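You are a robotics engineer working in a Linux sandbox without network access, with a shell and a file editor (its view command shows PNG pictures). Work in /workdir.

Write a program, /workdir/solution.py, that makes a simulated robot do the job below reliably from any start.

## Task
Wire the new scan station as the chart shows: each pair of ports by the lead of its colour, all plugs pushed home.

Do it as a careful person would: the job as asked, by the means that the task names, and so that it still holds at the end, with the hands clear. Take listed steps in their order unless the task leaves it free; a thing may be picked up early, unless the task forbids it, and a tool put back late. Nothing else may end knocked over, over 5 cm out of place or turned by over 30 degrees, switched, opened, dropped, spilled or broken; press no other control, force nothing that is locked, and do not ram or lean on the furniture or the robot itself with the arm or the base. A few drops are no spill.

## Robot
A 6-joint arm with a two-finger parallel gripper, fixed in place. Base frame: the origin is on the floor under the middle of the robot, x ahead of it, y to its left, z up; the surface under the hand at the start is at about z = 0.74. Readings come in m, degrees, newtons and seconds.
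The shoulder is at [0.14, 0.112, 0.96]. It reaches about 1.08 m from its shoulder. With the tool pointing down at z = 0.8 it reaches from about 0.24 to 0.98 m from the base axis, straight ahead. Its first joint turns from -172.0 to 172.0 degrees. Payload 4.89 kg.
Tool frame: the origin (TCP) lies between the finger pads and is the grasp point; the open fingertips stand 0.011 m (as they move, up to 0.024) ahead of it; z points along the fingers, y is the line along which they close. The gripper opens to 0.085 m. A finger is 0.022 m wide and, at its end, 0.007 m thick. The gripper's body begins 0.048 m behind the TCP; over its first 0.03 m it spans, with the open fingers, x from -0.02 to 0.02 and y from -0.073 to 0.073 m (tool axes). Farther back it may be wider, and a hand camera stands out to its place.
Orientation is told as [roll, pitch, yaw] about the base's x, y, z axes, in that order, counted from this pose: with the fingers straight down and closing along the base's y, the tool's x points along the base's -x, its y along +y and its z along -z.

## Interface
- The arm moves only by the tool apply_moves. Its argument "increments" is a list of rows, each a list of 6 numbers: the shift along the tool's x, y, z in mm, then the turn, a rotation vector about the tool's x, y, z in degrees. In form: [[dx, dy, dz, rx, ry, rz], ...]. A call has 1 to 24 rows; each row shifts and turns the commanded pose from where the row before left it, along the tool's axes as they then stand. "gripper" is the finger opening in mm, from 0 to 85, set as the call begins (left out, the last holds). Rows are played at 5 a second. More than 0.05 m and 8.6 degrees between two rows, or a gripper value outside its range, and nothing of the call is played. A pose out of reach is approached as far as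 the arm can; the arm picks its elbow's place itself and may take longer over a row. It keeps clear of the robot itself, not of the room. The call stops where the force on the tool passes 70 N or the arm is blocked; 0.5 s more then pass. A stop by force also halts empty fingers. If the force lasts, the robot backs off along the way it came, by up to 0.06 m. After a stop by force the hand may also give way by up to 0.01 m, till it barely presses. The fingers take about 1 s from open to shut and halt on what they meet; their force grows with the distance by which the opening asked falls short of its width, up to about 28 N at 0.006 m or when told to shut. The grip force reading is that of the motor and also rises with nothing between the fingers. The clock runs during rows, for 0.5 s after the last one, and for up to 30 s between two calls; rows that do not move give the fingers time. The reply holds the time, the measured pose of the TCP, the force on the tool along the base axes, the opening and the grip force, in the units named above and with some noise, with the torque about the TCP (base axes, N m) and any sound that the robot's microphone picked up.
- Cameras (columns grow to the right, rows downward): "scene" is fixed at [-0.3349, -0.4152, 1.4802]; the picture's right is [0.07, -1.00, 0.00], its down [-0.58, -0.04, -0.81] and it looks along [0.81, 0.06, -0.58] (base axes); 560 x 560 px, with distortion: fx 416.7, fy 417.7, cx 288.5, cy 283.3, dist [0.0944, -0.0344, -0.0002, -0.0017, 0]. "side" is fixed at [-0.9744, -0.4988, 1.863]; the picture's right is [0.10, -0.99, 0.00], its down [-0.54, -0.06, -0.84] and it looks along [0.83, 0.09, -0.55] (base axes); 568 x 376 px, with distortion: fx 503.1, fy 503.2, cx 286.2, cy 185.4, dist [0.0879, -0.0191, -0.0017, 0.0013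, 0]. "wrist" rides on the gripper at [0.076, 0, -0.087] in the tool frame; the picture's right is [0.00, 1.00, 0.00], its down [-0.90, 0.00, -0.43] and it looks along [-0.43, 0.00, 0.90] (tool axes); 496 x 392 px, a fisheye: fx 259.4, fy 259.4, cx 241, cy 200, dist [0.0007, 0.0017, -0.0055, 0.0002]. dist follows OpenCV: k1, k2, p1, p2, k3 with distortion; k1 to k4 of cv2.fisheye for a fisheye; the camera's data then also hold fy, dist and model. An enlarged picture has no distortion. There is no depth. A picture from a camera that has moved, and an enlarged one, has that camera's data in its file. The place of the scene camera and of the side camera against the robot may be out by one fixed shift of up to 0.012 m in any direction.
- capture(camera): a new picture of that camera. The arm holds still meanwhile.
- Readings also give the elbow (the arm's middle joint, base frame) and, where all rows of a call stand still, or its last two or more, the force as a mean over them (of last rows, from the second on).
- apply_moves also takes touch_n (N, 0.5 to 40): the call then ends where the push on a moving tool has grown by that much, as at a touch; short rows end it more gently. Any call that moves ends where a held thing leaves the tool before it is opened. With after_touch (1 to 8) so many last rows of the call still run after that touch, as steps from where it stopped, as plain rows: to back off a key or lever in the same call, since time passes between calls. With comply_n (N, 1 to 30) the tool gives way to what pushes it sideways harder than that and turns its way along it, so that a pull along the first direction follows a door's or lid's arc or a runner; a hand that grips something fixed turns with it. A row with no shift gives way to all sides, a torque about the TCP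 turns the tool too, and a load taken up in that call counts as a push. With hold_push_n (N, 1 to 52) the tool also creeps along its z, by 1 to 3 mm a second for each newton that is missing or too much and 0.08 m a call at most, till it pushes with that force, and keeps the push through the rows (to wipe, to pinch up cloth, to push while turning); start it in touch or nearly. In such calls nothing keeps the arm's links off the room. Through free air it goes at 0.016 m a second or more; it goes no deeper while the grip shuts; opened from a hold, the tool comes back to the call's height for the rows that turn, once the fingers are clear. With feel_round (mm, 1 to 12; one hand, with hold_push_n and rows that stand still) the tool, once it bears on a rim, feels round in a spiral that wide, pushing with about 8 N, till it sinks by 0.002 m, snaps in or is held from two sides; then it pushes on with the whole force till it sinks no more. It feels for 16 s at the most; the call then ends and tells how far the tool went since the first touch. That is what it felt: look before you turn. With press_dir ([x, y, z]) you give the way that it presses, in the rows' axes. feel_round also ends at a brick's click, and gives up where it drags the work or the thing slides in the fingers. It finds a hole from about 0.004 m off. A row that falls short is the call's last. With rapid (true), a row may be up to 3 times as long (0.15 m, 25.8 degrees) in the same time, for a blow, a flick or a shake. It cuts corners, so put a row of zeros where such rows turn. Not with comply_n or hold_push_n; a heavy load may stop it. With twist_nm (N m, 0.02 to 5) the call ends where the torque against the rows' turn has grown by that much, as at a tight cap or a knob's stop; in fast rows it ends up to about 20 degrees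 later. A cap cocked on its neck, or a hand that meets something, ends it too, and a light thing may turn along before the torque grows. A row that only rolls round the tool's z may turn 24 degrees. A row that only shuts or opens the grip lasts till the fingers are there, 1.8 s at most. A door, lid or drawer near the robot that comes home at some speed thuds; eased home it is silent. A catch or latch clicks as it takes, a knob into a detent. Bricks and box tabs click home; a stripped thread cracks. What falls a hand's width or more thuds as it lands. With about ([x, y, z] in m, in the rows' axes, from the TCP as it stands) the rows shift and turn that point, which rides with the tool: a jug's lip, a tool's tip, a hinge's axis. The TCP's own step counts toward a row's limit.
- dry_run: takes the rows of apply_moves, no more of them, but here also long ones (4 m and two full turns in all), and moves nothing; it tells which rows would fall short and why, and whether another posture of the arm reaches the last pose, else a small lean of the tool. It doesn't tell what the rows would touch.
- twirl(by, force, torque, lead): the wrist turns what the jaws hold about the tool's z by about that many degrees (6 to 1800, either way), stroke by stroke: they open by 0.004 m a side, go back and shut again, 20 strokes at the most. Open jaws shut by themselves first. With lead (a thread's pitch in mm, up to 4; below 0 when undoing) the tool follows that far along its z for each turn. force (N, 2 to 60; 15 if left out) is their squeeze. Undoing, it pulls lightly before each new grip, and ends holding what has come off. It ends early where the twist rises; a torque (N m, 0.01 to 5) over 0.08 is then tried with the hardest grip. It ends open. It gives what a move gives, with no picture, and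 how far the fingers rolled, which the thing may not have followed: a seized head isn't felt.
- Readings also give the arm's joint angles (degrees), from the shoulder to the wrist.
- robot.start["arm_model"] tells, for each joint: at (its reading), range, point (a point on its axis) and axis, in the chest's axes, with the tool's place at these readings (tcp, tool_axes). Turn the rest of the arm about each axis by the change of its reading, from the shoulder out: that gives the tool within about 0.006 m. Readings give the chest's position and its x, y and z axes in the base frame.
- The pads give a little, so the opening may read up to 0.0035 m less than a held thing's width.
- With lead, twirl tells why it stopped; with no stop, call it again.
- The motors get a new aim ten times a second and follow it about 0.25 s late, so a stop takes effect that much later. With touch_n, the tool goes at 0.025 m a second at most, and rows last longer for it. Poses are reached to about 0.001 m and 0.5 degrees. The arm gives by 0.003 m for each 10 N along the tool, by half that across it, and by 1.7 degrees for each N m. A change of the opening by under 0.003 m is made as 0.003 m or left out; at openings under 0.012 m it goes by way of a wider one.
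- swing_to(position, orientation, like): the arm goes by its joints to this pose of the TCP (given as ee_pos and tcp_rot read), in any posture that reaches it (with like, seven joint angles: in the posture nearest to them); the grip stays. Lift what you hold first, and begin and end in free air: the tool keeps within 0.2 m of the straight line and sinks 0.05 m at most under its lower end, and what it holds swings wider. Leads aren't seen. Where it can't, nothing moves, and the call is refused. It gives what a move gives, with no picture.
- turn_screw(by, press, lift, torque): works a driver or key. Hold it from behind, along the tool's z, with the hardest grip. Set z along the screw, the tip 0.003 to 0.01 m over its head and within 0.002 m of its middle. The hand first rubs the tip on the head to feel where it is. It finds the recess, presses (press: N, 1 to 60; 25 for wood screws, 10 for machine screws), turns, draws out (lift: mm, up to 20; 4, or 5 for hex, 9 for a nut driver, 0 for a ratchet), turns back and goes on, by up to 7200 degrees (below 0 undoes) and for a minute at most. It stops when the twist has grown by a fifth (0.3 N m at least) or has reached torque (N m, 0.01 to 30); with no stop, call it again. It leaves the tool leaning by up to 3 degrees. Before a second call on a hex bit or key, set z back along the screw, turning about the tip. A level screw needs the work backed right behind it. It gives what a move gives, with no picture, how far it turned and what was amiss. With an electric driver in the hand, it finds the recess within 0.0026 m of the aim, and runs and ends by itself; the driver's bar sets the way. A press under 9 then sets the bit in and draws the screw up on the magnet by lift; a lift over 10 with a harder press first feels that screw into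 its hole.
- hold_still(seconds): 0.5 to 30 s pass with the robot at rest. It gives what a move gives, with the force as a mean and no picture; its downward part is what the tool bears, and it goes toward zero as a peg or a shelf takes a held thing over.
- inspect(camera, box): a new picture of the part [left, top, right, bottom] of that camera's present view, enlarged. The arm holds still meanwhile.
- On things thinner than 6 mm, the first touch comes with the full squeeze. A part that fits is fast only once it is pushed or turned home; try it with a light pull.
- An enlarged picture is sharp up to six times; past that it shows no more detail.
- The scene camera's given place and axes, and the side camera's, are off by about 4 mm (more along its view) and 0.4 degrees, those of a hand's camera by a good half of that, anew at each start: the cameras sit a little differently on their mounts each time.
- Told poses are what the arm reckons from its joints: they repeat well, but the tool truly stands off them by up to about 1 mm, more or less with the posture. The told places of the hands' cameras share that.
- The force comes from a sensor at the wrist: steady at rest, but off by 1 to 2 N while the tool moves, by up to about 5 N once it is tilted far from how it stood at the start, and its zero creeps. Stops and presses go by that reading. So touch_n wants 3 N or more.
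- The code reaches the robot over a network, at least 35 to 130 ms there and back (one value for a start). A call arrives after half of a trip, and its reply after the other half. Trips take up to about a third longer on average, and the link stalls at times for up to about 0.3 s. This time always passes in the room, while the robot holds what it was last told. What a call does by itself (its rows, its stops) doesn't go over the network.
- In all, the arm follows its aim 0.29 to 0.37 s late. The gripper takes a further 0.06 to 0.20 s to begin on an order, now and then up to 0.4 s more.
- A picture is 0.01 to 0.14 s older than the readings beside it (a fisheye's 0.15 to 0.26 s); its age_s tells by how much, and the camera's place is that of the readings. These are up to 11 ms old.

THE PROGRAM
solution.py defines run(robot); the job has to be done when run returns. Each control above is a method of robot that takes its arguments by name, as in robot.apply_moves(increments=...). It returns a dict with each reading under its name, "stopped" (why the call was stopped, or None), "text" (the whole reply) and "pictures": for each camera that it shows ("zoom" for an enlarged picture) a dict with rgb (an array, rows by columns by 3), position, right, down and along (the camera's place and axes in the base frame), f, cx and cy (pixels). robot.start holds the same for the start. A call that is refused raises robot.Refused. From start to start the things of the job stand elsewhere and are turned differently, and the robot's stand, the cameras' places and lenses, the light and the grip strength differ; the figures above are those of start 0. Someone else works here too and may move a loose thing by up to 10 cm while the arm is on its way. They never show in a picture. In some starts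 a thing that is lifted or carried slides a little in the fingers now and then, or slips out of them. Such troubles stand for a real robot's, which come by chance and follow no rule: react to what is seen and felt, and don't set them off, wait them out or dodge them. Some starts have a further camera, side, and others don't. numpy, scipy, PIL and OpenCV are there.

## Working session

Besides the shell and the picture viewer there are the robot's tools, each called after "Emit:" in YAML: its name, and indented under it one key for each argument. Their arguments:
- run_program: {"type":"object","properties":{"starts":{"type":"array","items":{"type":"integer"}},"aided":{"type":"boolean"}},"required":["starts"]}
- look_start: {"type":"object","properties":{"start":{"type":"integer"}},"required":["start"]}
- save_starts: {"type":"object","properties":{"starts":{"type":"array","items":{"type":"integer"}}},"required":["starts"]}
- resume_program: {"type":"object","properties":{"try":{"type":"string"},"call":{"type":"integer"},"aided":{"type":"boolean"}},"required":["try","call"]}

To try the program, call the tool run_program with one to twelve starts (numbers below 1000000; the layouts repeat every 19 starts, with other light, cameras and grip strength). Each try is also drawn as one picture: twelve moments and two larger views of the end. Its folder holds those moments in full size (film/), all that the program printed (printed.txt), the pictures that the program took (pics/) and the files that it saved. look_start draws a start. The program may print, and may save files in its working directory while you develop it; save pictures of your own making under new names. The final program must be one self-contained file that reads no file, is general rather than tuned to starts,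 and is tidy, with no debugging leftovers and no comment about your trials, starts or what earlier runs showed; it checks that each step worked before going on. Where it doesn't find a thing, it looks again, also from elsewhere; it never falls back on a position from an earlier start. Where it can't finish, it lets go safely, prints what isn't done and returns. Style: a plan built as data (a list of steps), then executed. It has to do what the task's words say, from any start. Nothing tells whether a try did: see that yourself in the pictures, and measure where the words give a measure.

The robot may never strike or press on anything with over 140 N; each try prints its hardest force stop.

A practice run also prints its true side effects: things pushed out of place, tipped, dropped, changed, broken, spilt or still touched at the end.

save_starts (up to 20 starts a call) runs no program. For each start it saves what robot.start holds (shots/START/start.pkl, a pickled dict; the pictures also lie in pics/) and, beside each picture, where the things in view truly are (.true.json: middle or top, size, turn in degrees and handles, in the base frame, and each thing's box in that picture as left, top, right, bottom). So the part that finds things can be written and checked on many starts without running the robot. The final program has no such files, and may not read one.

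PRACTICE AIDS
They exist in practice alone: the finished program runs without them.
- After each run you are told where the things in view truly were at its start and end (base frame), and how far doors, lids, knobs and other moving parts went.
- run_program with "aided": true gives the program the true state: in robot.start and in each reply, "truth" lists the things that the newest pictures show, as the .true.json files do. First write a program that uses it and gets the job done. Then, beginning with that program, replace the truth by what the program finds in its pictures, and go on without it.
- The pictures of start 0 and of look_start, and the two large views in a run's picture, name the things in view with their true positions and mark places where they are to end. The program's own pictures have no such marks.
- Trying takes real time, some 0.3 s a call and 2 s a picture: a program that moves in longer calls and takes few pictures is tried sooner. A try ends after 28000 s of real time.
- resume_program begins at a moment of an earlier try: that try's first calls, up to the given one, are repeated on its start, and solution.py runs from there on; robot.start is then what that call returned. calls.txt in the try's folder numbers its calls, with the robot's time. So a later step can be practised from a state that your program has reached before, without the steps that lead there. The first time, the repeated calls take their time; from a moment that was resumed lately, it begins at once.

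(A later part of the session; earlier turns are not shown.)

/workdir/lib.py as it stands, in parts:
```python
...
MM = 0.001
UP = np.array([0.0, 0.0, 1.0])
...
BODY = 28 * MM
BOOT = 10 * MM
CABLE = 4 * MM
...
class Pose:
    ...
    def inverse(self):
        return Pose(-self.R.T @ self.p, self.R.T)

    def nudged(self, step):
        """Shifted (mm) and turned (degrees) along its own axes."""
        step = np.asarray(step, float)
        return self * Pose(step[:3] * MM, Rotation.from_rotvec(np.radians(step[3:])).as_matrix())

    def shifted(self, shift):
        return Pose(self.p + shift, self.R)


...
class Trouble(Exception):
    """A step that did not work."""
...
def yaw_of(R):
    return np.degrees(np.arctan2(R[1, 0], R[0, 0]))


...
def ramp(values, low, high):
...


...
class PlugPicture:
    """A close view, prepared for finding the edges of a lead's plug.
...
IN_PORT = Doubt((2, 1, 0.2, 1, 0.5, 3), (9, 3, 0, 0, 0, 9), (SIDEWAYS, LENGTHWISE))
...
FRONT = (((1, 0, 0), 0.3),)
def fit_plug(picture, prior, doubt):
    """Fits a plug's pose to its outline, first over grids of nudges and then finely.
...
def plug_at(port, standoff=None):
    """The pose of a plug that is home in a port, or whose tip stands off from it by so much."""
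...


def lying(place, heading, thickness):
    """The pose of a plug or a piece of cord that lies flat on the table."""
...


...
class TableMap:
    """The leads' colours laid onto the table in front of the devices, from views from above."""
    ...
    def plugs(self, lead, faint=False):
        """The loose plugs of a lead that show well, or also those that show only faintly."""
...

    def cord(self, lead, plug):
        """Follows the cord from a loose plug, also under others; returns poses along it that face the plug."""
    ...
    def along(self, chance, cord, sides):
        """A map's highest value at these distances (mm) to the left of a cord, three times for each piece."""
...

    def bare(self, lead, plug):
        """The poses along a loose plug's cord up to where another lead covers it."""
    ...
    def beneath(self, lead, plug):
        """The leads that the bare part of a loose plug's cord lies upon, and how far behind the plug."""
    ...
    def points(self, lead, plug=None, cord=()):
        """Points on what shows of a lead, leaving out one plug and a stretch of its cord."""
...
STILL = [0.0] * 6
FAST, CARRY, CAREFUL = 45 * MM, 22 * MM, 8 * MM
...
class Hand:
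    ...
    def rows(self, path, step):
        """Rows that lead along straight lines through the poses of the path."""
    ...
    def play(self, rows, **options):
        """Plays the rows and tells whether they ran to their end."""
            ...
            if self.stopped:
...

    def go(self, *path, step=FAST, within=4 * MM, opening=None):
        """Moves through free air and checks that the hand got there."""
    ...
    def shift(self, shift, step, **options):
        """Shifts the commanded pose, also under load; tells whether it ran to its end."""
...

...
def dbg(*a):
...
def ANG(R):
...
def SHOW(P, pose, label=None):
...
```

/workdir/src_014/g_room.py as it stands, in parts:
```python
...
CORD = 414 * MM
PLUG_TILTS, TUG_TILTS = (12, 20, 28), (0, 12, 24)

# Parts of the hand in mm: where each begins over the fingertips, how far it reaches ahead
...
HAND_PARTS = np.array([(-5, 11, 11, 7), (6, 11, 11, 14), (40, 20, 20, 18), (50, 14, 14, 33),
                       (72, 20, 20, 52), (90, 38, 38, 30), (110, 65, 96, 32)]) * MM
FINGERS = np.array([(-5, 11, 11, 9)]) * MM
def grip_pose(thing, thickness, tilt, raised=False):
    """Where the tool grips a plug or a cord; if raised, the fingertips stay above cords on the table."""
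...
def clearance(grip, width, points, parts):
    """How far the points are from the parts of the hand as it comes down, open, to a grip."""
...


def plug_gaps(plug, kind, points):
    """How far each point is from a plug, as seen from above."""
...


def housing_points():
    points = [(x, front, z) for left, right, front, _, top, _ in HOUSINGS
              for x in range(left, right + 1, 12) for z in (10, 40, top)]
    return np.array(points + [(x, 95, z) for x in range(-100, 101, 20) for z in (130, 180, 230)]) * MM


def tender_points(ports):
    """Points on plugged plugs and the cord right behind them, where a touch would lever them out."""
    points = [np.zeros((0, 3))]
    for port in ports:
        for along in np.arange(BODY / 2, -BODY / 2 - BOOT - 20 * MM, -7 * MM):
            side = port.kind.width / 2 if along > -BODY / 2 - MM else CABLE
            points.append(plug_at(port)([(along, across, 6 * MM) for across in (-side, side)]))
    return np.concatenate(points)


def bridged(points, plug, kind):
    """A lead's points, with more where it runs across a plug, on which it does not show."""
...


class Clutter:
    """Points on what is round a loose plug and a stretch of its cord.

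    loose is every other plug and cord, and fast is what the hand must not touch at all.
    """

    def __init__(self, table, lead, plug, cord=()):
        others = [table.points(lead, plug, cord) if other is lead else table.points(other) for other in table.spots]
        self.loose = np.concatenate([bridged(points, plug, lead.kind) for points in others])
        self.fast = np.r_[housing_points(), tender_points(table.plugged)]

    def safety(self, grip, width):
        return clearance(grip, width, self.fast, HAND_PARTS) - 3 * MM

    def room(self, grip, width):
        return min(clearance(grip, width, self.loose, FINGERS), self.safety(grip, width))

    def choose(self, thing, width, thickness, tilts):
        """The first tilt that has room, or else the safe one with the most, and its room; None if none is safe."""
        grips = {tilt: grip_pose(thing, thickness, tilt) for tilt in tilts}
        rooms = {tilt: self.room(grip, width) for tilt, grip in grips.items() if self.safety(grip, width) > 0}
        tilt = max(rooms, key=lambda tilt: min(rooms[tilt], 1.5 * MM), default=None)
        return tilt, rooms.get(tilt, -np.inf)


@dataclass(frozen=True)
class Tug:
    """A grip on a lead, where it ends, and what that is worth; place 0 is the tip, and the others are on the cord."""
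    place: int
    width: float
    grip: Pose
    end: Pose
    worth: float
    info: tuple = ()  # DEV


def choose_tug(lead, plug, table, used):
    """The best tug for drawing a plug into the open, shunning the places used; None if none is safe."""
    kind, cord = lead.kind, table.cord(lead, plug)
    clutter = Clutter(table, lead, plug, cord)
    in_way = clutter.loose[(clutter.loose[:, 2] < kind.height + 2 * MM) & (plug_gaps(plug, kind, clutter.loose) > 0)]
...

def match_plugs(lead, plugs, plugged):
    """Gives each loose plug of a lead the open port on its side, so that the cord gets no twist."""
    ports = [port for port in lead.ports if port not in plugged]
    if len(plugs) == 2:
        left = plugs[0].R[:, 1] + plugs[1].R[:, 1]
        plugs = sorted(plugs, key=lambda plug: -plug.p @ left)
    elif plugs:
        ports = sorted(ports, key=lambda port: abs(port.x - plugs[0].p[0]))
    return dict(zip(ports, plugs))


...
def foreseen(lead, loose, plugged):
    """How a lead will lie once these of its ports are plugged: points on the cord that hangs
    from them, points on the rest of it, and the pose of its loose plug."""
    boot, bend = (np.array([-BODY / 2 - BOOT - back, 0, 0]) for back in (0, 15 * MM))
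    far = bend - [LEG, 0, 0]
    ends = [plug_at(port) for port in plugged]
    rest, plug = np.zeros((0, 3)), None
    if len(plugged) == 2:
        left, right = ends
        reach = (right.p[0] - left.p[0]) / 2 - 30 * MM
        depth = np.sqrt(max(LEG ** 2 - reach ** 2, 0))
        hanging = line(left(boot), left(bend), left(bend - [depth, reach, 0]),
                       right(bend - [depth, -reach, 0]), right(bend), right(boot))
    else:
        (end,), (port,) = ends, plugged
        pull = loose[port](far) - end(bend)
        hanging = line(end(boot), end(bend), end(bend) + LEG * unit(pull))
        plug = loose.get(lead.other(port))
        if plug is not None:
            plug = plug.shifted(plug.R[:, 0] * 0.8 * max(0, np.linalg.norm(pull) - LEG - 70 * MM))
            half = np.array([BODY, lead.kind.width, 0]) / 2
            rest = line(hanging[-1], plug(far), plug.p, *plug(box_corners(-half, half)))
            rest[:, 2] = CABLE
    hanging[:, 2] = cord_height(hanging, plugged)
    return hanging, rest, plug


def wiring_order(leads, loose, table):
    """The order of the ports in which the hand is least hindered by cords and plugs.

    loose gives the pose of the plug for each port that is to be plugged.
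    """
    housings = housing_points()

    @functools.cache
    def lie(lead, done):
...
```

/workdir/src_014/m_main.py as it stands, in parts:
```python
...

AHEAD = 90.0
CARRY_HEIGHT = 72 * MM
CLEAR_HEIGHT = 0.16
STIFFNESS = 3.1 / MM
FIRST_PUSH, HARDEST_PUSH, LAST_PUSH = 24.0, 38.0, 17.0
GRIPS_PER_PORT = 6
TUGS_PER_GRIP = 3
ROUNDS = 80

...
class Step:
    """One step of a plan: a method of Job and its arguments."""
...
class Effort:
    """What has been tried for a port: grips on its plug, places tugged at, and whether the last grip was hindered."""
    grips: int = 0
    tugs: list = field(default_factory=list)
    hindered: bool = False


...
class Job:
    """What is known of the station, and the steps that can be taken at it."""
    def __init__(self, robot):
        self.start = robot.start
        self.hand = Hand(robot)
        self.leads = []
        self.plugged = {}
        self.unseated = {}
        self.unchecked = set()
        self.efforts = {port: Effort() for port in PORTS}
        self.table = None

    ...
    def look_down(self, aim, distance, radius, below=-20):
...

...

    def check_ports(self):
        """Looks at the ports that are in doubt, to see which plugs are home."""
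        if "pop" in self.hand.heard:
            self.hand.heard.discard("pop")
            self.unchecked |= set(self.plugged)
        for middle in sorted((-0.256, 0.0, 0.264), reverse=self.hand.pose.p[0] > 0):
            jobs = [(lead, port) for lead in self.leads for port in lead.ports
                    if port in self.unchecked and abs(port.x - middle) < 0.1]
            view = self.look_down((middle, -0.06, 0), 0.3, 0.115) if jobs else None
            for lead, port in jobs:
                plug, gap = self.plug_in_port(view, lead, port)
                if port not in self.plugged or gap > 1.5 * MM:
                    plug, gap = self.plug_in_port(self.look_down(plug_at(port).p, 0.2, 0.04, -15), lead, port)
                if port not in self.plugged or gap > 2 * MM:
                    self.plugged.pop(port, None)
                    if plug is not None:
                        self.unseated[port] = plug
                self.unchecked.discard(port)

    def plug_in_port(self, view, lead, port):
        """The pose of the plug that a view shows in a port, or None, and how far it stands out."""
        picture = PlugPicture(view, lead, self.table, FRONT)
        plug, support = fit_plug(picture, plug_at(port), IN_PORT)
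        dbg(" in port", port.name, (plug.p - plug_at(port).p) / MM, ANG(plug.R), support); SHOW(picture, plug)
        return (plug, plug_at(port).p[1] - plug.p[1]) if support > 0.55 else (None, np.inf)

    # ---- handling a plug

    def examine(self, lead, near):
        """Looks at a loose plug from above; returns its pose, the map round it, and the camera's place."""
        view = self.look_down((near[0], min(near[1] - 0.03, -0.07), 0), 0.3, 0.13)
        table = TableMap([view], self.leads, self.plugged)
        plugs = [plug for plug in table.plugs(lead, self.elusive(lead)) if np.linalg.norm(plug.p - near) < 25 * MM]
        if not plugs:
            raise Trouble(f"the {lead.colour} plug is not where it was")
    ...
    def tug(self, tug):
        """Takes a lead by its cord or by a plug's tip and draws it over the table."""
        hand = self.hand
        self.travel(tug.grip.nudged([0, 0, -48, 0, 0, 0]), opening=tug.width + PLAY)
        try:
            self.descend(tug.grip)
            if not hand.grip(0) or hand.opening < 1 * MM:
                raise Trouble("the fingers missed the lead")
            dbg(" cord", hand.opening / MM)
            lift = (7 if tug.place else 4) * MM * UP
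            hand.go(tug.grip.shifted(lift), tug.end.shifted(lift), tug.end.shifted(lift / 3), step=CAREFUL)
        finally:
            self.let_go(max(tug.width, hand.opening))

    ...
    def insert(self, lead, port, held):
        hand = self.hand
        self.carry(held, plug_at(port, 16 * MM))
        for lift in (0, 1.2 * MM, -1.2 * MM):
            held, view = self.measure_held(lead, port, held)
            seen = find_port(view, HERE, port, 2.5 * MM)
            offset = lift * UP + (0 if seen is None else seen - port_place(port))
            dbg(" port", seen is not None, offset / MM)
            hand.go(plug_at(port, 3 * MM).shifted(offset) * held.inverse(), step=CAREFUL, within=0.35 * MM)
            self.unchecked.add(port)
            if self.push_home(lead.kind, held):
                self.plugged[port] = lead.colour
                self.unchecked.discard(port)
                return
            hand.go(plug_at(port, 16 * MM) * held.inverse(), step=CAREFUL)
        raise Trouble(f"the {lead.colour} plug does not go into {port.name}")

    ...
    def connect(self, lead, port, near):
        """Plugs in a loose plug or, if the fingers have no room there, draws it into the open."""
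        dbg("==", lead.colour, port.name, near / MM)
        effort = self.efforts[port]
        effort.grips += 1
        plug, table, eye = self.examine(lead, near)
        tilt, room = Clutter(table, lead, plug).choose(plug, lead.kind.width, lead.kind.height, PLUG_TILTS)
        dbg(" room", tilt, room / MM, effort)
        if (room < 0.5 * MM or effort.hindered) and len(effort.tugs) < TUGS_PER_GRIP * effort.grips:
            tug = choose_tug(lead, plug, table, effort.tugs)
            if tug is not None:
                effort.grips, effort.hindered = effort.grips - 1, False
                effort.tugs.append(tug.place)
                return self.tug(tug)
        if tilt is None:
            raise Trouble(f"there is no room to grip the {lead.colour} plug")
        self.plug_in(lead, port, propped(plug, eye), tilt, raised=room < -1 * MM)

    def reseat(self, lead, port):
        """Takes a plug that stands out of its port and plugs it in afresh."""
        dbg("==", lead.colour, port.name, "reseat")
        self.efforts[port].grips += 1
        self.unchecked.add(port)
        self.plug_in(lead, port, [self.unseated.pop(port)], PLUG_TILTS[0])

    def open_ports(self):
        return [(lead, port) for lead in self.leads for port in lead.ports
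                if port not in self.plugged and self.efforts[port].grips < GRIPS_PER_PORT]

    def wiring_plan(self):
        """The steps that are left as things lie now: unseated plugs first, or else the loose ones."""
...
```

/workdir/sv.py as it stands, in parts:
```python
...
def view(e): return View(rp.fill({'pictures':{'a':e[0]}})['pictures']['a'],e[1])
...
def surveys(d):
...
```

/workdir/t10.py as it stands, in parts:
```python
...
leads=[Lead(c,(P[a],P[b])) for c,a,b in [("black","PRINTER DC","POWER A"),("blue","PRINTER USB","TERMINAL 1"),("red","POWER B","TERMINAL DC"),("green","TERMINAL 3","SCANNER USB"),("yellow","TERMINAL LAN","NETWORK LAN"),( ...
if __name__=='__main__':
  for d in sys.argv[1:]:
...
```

View /workdir/tmp/m.png

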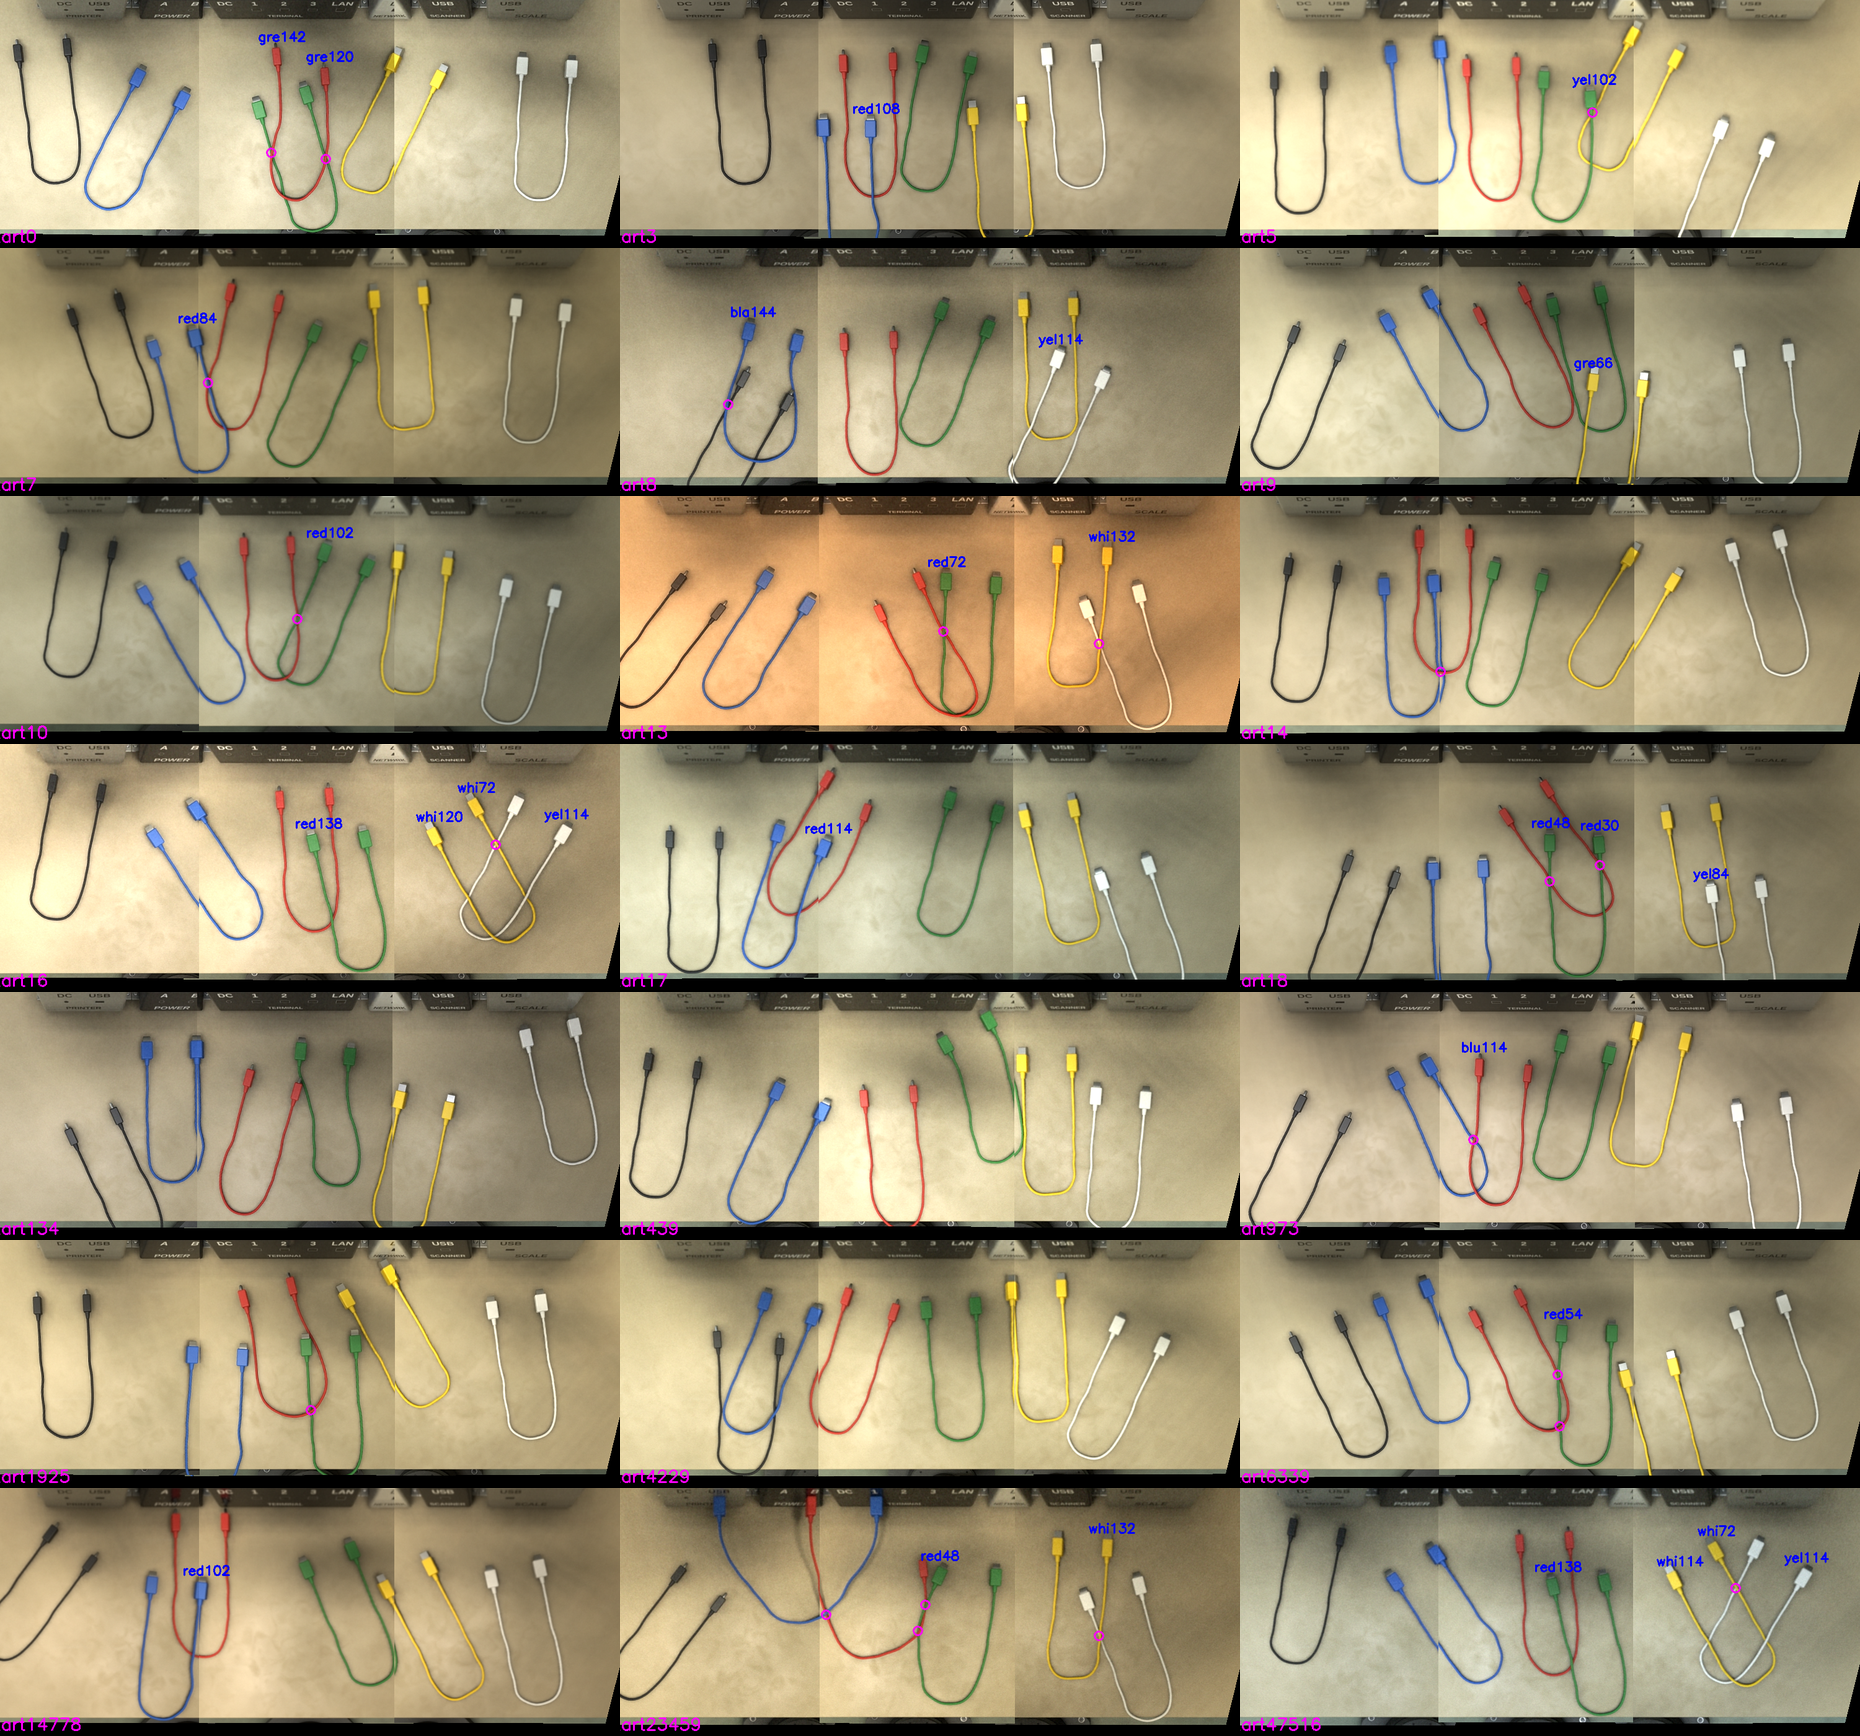

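```bash
cd /workdir && python3 - <<'E'
p='src/g_room.py'; s=open(p).read()
s=s.replace('''PLUG_TILTS, TUG_TILTS = (12, 20, 28), (0, 12, 24)
''','''AHEAD = 90.0
PLUG_TILTS, TUG_TILTS = (12, 20, 28), (0, 12, 24)
NOTHING = np.zeros((0, 3))
''')
s=s.replace('points = [np.zeros((0, 3))]','points = [NOTHING]').replace('rest, plug = np.zeros((0, 3)), None','rest, plug = NOTHING, None')
s=s.replace('''def housing_points():''','''def astray(pose):
    """By how many degrees a pose's heading is off the way into the ports."""
    return abs((yaw_of(pose.R) - AHEAD + 180) % 360 - 180)


def body_points(plug, kind):
    return plug(list(itertools.product(np.linspace(-BODY, BODY, 7) / 2, np.linspace(-kind.width, kind.width, 5) / 2,
                                       [kind.height / 2])))


def housing_points():''')
i=s.index('class Clutter'); j=s.index('def match_plugs')
s=s[:i]+'''class Clutter:
    """Points on what is round a loose plug and a stretch of its cord.

    loose is every other plug and cord, solid the loose plugs, on which a finger must not land,
    and fast what the hand must not touch at all.
    """

    def __init__(self, table, lead, plug, cord=()):
        self.solid = np.concatenate([NOTHING, *(body_points(body, other.kind) for other in table.spots
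                                                for body in table.plugs(other, faint=True)
                                                if other is not lead or np.linalg.norm(body.p - plug.p) > 12 * MM)])
        others = [table.points(lead, plug, cord) if other is lead else table.points(other) for other in table.spots]
        self.loose = np.concatenate([self.solid, *(bridged(points, plug, lead.kind) for points in others)])
        self.fast = np.r_[housing_points(), tender_points(table.plugged)]

    def safety(self, grip, width):
        return clearance(grip, width, self.fast, HAND_PARTS) - 3 * MM

    def room(self, grip, width):
        return min(clearance(grip, width, self.loose, FINGERS), self.safety(grip, width))

    def choose(self, thing, width, thickness, tilts):
        """The first tilt that has room, or else the safe one with the most, and its room; None if none is safe."""
        grips = {tilt: grip_pose(thing, thickness, tilt) for tilt in tilts if astray(thing) < 140}
        rooms = {tilt: self.room(grip, width) for tilt, grip in grips.items()
                 if self.safety(grip, width) > 0 and clearance(grip, width, self.solid, FINGERS) > -4 * MM}
        tilt = max(rooms, key=lambda tilt: min(rooms[tilt], 1.5 * MM), default=None)
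        return tilt, rooms.get(tilt, -np.inf)


@dataclass(frozen=True)
class Tug:
    """A grip on a lead, the hand's path from there, and what that is worth.

    Place 0 is a plug's tip, and the others are on its cord.
    """
    place: int
    width: float
    grip: Pose
    path: list
    worth: float
    info: tuple = ()  # DEV


class TugChoice:
    """Weighs the ways of drawing a loose plug into the open, and clear of cords that are to come."""
    SHARES = (0.33, 0.66, 1)

    def __init__(self, lead, plug, table, used, coming=NOTHING):
        self.kind, self.plug, self.used, self.coming = lead.kind, plug, used, coming
        self.cord = table.cord(lead, plug)
        self.clutter = Clutter(table, lead, plug, self.cord)
        self.anchors = [plug_at(port)([-BODY / 2 - BOOT, 0, 0]) for port in lead.ports if port in table.plugged]
        self.wanted = 25 * MM if len(coming) else min(12 + 5 * len(used), 25) * MM
        gaps = plug_gaps(plug, lead.kind, self.clutter.loose)
        self.beside = self.clutter.loose[gaps > 0]
        self.on_top = gaps.min(initial=0) > -2 * MM and len(table.bare(lead, plug)) >= min(len(self.cord), 6)
        hooked = np.concatenate([NOTHING, *(table.points(other) for other, behind in table.beneath(lead, plug).items()
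                                            if behind < 90 * MM)])
        self.across = np.sign(plug.inverse()(hooked[plug_gaps(plug, lead.kind, hooked) < 12 * MM])[:, 1].sum())

    def gain(self, poses, lift):
        """The room for gripping the plug after it has passed these poses, less if it would drag something along."""
        heights, end, kind = self.beside[:, 2] - lift, poses[-1], self.kind
        in_way = self.beside[(heights > -8 * MM) & (heights < kind.height)]
        passing = min(plug_gaps(pose, kind, in_way).min(initial=0) for pose in poses)
        grip = grip_pose(end, kind.height, PLUG_TILTS[0])
        room = min(self.clutter.room(grip, kind.width), clearance(grip, kind.width, self.coming, FINGERS))
        return min(room, self.wanted, end.p[1] + 230 * MM) + 1.5 * passing - 0.4 * MM * max(astray(end) - 70, 0)

    def taut(self, before, after, length):
        return any(np.linalg.norm(after - anchor) > max(length, np.linalg.norm(before - anchor))
                   for anchor in self.anchors)

    def moves(self, place, piece):
        """For a grip at this place: what is moved, its nudge, the plug's nudge, and the height of the lift."""
        if place == 0:
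            for back, side in itertools.product(range(-40, 41, 20), range(-90, 91, 15)):
                nudge = np.array([-back, side, 0, 0, 0, 0.45 * side])
                yield self.plug, nudge, nudge, (28 if self.on_top else 4) * MM
        else:
            following = np.clip(1.15 - 0.18 * place, 0.1, 1)
            for back, side in itertools.product(range(0, 121, 20), range(-90, 91, 15) if place < 6 else [0]):
                nudge = np.array([-back, side, 0, 0, 0, 0])
                yield piece, nudge, nudge * [1, following, 1, 1, 1, 1], 7 * MM

    def tugs(self, place, piece):
        """The safe tugs with a grip on this piece of the lead."""
        clutter, width = self.clutter, 2 * CABLE if place else self.kind.tip_size[0]
        facing = piece if astray(piece) < 100 else piece.nudged([-5, 0, 0, 0, 0, 180])
        tilt, room = clutter.choose(facing, width, CABLE, TUG_TILTS)
        if tilt is None:
            return
        grip = grip_pose(facing, CABLE, tilt)
        base = 2 * min(room, 2 * MM) + 4 * min(room, 0) - (0.5 * abs(place - 1) + 6 * self.used.count(place)) * MM
        for moved, nudge, plug_nudge, lift in self.moves(place, piece):
            path = [(moved.nudged(share * nudge) * moved.inverse() * grip).shifted(lift * UP)
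                    for share in (0, *self.SHARES)]
            length, end = np.hypot(*nudge[:2]) * MM, path[-1].shifted(-lift * UP)
            if (length < 25 * MM or self.taut(grip.p, end.p, CORD - (50 + 12 * place) * MM) or end.p[1] < -0.3
                    or min(clutter.safety(pose, width) for pose in (*path, end)) < 2 * MM):
                continue
            gain = self.gain([self.plug.nudged(share * plug_nudge) for share in self.SHARES], lift)
            sweep = min(0, *(clutter.room(pose, width) for pose in (*path[1:-1], end)))
            untwists = place == 0 and self.on_top and nudge[1] * self.across > 0
            worth = base + gain + 0.3 * sweep - 0.04 * length + 12 * MM * untwists
            tug = Tug(place, width, grip, path, worth)
            object.__setattr__(tug, "info", (place, *map(int, nudge[:2]), "lift", round(lift / MM), "tilt", tilt, "room", round(float(room / MM), 1), "gain", round(float(gain / MM), 1), "worth", round(float(worth / MM), 1), int(self.across)))  # DEV
            yield tug

    def best(self):
        """The best tug, or None if none is safe."""
        tip = lying(self.plug([BODY / 2 + 14 * MM, 0, 0]), yaw_of(self.plug.R), CABLE)
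        tugs = [tug for place, piece in enumerate([tip, *self.cord[2::2]]) for tug in self.tugs(place, piece)]
        dbg(" tug", max(tugs, key=lambda tug: tug.worth).info if tugs else None)
        return max(tugs, key=lambda tug: tug.worth, default=None)


'''+s[j:]
i=s.index('def wiring_order')
s=s[:i]+'''class Forecast:
    """Foresees how the leads lie as they are plugged in, to find the order that hinders the hand least.

    loose gives the pose of the plug for each port that is to be plugged. A state tells for each
    lead which of those ports are done.
    """

    def __init__(self, leads, loose, table):
        self.leads, self.loose, self.table = leads, loose, table
        self.housings = housing_points()
        self.beneath = {port: table.beneath(lead, loose[port]) for lead in leads for port in lead.ports
                        if port in loose}
        self.lie, self.hindrance, self.twist, self.best = map(
            functools.cache, (self.lie, self.hindrance, self.twist, self.best))

    def lie(self, lead, done):
        """A lead's hanging cord, the rest of it, its loose plug if that has moved, and its tender points."""
        plugged = tuple(port for port in lead.ports if port in done or port in self.table.plugged)
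        if not done:
            return self.table.points(lead), NOTHING, None, tender_points(plugged)
        return *foreseen(lead, self.loose, plugged), tender_points(plugged)

    def plug(self, lead, port, done):
        return self.lie(lead, done)[2] if done else self.loose[port]

    def drag(self, lead, port, other, done):
        """How surely taking a plug away drags along those plugs of another lead that lie upon its cord."""
        nearness = sum(ramp(self.beneath[end].get(lead, 1.0), 240 * MM, 100 * MM)
                       for end in other.ports if end in self.loose and end not in done)
        return nearness * (0.3 + ramp(abs(port.x - self.loose[port].p[0]), 20 * MM, 120 * MM))

    def hindrance(self, lead, port, own, other, done):
        """How much a lead hinders the plugging of a port, for two tilts of the hand."""
        plug, width = self.plug(lead, port, own), lead.kind.width
        hanging, rest, _, tender = self.lie(other, done)
        if other is lead:
            cords, tender = hanging if own else self.table.points(lead, plug), np.r_[tender, self.housings]
        else:
            cords = np.r_[hanging, rest]
        costs = []
        for tilt in PLUG_TILTS[:2]:
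            grip, ready = (grip_pose(pose, lead.kind.height, tilt) for pose in (plug, plug_at(port, 8 * MM)))
            gaps = np.array([clearance(grip, width, cords, FINGERS), clearance(grip, width, tender, HAND_PARTS),
                             clearance(ready, width, cords, FINGERS) if other is not lead else 0.1])
            costs.append([1, 2, 1] @ (0.3 * ramp(gaps, 30 * MM, 0) ** 2 + ramp(gaps, 8 * MM, 0)))
        return np.array(costs) + self.drag(lead, port, other, done)

    def twist(self, lead, port):
        """How surely the cord from this port, if plugged first, comes to lie across the lead's other end."""
        hanging, _, plug, _ = self.lie(lead, frozenset([port]))
        if plug is None:
            return 0
        passing = hanging[np.argmin(abs(hanging[:, 1] - plug.p[1]))]
        return ramp((passing - plug.p)[0] * np.sign(port.x - lead.other(port).x), 40 * MM, 10 * MM)

    def best(self, state):
        """The least cost of going on from a state, and that order of leads and ports."""
        choices = []
        for k, (lead, own) in enumerate(zip(self.leads, state)):
            waiting = sum(len(done) + len(self.table.plugged & set(other.ports)) == 1
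                          for other, done in zip(self.leads, state) if other is not lead)
            for port in lead.ports:
                if port in self.loose and port not in own:
                    costs = sum(self.hindrance(lead, port, own, other, done) for other, done in zip(self.leads, state))
                    cost = min(costs + [0, 0.08]) + 0.08 * waiting + (0 if own else 1.5 * self.twist(lead, port))
                    later, order = self.best((*state[:k], own | {port}, *state[k + 1:]))
                    choices.append((cost + later, ((lead, port), *order)))
        return min(choices, key=lambda choice: choice[0], default=(0.0, ()))

    def order(self):
        return self.best((frozenset(),) * len(self.leads))[1]

    def endangered(self):
        """The uncovered plugs that the first lead would bury before their turn, with the cords that hang by then."""
        order = self.order()
        first = order[0][0]
        for k, (lead, port) in enumerate(order):
            done = {other: frozenset(end for _, end in order[:k] if end in other.ports) for other in self.leads}
            plug, later = self.loose[port], self.plug(lead, port, done[lead])
            grip = grip_pose(later, lead.kind.height, PLUG_TILTS[0])
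            if (lead is not first and np.linalg.norm(later.p - plug.p) < 15 * MM
                    and clearance(grip, lead.kind.width, self.lie(first, done[first])[0], FINGERS) < 0
                    and len(self.table.bare(lead, plug)) >= min(len(self.table.cord(lead, plug)), 12)):
                yield lead, port, np.concatenate([self.lie(other, done[other])[0] for other in self.leads
                                                  if other is not lead and done[other]])
'''
open(p,'w').write(s)

p='src/m_main.py'; s=open(p).read()
s=s.replace('AHEAD = 90.0\n','').replace('GRIPS_PER_PORT = 6','GRIPS_PER_PORT = 9').replace('ROUNDS = 80','ROUNDS = 100')
s=s.replace('''    """What has been tried for a port: grips on its plug, places tugged at, and whether the last grip was hindered."""
    grips: int = 0
    tugs: list = field(default_factory=list)
''','''    """What has been tried with a port's plug: grips, places tugged at, and moves out of a cord's way."""
    grips: int = 0
    tugs: list = field(default_factory=list)
    moves: int = 0
''')
s=s.replace('''        self.plugged = {}
''','''        self.plugged = set()
        self.gaps = {}
''')
i=s.index('    def check_ports'); j=s.index('    # ---- handling a plug')
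s=s[:i]+'''    def check_ports(self):
        """Looks at the ports that are in doubt; a plug is home if it snapped in and has not crept out since."""
        if "pop" in self.hand.heard:
            self.hand.heard.discard("pop")
            self.unchecked |= self.plugged
        doubts = [(lead, port) for lead in self.leads for port in lead.ports if port in self.unchecked]
        for lead, port in sorted(doubts, key=lambda doubt: doubt[1].x, reverse=self.hand.pose.p[0] > 0):
            plug, gap = self.plug_in_port(lead, port)
            if port not in self.plugged or gap > min(1 * MM, self.gaps.setdefault(port, gap) + 0.7 * MM):
                self.plugged.discard(port)
                self.gaps.pop(port, None)
                if plug is not None:
                    self.unseated[port] = plug
            self.unchecked.discard(port)

    def plug_in_port(self, lead, port):
        """The pose of the plug that shows in a port, or None, and how far it stands out."""
        picture = PlugPicture(self.look_down(plug_at(port).p, 0.2, 0.04, -15), lead, self.table, FRONT)
        plug, support = fit_plug(picture, plug_at(port), IN_PORT)
        dbg(" in port", port.name, (plug.p - plug_at(port).p) / MM, ANG(plug.R), support); SHOW(picture, plug)
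        return (plug, plug_at(port).p[1] - plug.p[1]) if support > 0.55 else (None, np.inf)

'''+s[j:]
s=s.replace('''        """Takes a lead by its cord or by a plug's tip and draws it over the table."""''','''        """Takes a lead by its cord or by a plug's tip and moves it, but no farther than it comes freely."""''')
s=s.replace('''            lift = (7 if tug.place else 4) * MM * UP
            hand.go(tug.grip.shifted(lift), tug.end.shifted(lift), tug.end.shifted(lift / 3), step=CAREFUL)
''','''            hand.play(hand.rows(tug.path, 5 * MM) + [STILL] * 2, touch_n=5)
            dbg(" drawn", hand.stopped is None, (hand.pose.p - tug.path[-1].p) / MM, hand.force)
            hand.shift((tug.grip.p[2] + 1.5 * MM - hand.pose.p[2]) * UP, 5 * MM, touch_n=4)
''')
s=s.replace('''                self.plugged[port] = lead.colour
                self.unchecked.discard(port)
                return
''','''                self.plugged.add(port)
                return
''')
s=s.replace('''            tug = choose_tug(lead, plug, table, effort.tugs)
''','''            tug = TugChoice(lead, plug, table, effort.tugs).best()
''')
s=s.replace('''    def reseat(self, lead, port):''','''    def make_way(self, lead, port, near, coming):
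        """Moves a loose plug from where cords are going to hang, if there is a better place for it."""
        dbg("==", lead.colour, port.name, near / MM, "make way")
        self.efforts[port].moves += 1
        plug, table, _ = self.examine(lead, near)
        tug = TugChoice(lead, plug, table, [], coming).best()
        if tug is not None and tug.worth > 3 * MM:
            self.tug(tug)

    def reseat(self, lead, port):''')
s=s.replace('''                self.efforts[port].grips += 1
            raise Trouble("a loose plug does not show")
        return [Step(Job.connect, (lead, port, loose[port].p)) for lead, port in wiring_order(self.leads, loose, table)]
''','''                self.efforts[port].grips += 1
                self.unchecked.add(port)
            raise Trouble("a loose plug does not show")
        forecast = Forecast(self.leads, loose, table)
        dbg("order", [(l.colour, p.name) for l, p in forecast.order()])
        plan = [Step(Job.make_way, (lead, port, loose[port].p, coming))
                for lead, port, coming in forecast.endangered() if self.efforts[port].moves < 1]
        return plan + [Step(Job.connect, (lead, port, loose[port].p)) for lead, port in forecast.order()]
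''')
s=s.replace("self.unchecked |= set(self.plugged)","self.unchecked |= self.plugged")
open(p,'w').write(s)
E
./build.sh; cat > t16.py <<'E'
# order and endangered plugs at each recorded survey (first only with -1)
import sys,re,lib,time
from sv import *
from t10 import leads,P
from multiprocessing import Pool
lib.dbg=lambda *a: None
def one(d):
    A,G=surveys(d); T=TableMap([view(A[i]) for i in G[0]],leads,set()); loose={}
    for l in leads: loose.update(match_plugs(l,T.plugs(l),set()))
    t=time.time(); F=Forecast(leads,loose,T); o=F.order(); t=time.time()-t; E=[]
    sh=lambda l,p:l.colour[:3]+'LR'[l.ports.index(p)]
    for k in range(len(o)):
        first=o[k][0]
        for m in range(k+1,len(o)):
            lead,port=o[m]; done={x:frozenset(e for _,e in o[:m] if e in x.ports) for x in leads}
            g=grip_pose(F.plug(lead,port,done[lead]),lead.kind.height,12)
            if lead is not first and clearance(g,lead.kind.width,F.lie(first,done[first])[0],FINGERS)<0: E.append(first.colour[:3]+'>'+sh(lead,port))
    return f"{d[5:]:16} {F.best((frozenset(),)*6)[0]:.1f} {' '.join(sh(l,p) for l,p in o)} | {sorted(set(E))} now {[sh(l,p) for l,p,_ in F.endangered()]} {t:.1f}s"
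if __name__=='__main__':
    cv2.setNumThreads(1); print('\n'.join(Pool().map(one,sys.argv[1:])))
E
python3 t16.py runs/013_start{0,3,5,7,8,9,10,13,14,16,17,18} runs/014_start{134,439,973,1925,4229,6339,14778,760008}
```

```text
013_start0       3.2 redL redR yelL yelR greR greL bluL bluR blaR blaL whiL whiR | ['red>bluR'] now ['bluR'] 1.8s
013_start3       5.3 blaL blaR bluR bluL redL redR greL whiR whiL greR yelL yelR | ['gre>yelL', 'whi>greR'] now [] 1.6s
013_start5       4.9 bluR redL redR bluL blaR blaL greL greR yelL yelR whiL whiR | ['gre>yelR'] now [] 1.5s
013_start7       5.7 blaL blaR redL redR bluR bluL yelL yelR greL greR whiL whiR | ['bla>bluL', 'red>bluR'] now [] 1.7s
013_start8       3.0 redL bluR bluL redR greL whiL yelL yelR greR whiR blaR | [] now [] 1.2s
013_start9       9.2 redL redR bluR bluL blaL blaR greL greR yelR yelL whiR whiL | ['gre>yelR', 'red>bluR'] now ['bluR'] 1.7s
013_start10      8.1 blaR blaL redL redR bluR bluL greL yelL yelR greR whiL whiR | ['bla>bluL', 'red>bluR'] now ['bluL'] 1.5s
013_start13      5.2 bluL bluR blaL blaR greL yelL yelR greR redR redL whiR whiL | ['yel>greR'] now [] 1.6s
013_start14      5.0 yelL yelR greR greL redR bluR bluL redL blaR blaL whiL whiR | [] now [] 1.7s
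013_start16      10.4 blaR bluR bluL blaL redL redR yelL yelR greR greL whiL whiR | [] now [] 1.6s
013_start17      3.6 redR bluR bluL redL blaR blaL greL yelL yelR greR whiR whiL | ['yel>greR'] now [] 1.6s
013_start18      11.1 blaL blaR bluR bluL yelL yelR greL greR redL redR whiR whiL | [] now [] 1.6s
014_start134     2.9 greL greR bluL bluR blaR blaL redL redR yelL yelR whiL whiR | ['gre>yelL'] now ['yelL'] 1.6s
014_start439     5.8 redL redR bluL bluR blaR blaL greL greR yelL yelR whiR whiL | ['gre>yelR'] now [] 1.9s
014_start973     2.7 redL redR greL yelL yelR greR bluR bluL blaL blaR whiR whiL | ['red>bluR'] now ['bluR'] 1.6s
014_start1925    4.2 blaR blaL redL bluL bluR redR yelL yelR greL greR whiL whiR | ['yel>greR'] now [] 1.9s
014_start4229    2.1 bluL bluR blaL blaR yelL yelR greL greR redL redR whiL whiR | [] now [] 1.6s
014_start6339    3.5 greR greL redR bluR redL bluL blaR blaL yelR yelL whiR whiL | [] now [] 1.6s
014_start14778   2.1 bluL redR bluR redL blaL blaR greL yelR greR yelL whiR whiL | [] now [] 1.5s
014_start760008  3.2 redL bluR bluL redR greL whiL yelL yelR greR whiR blaR | [] now [] 1.1s
```

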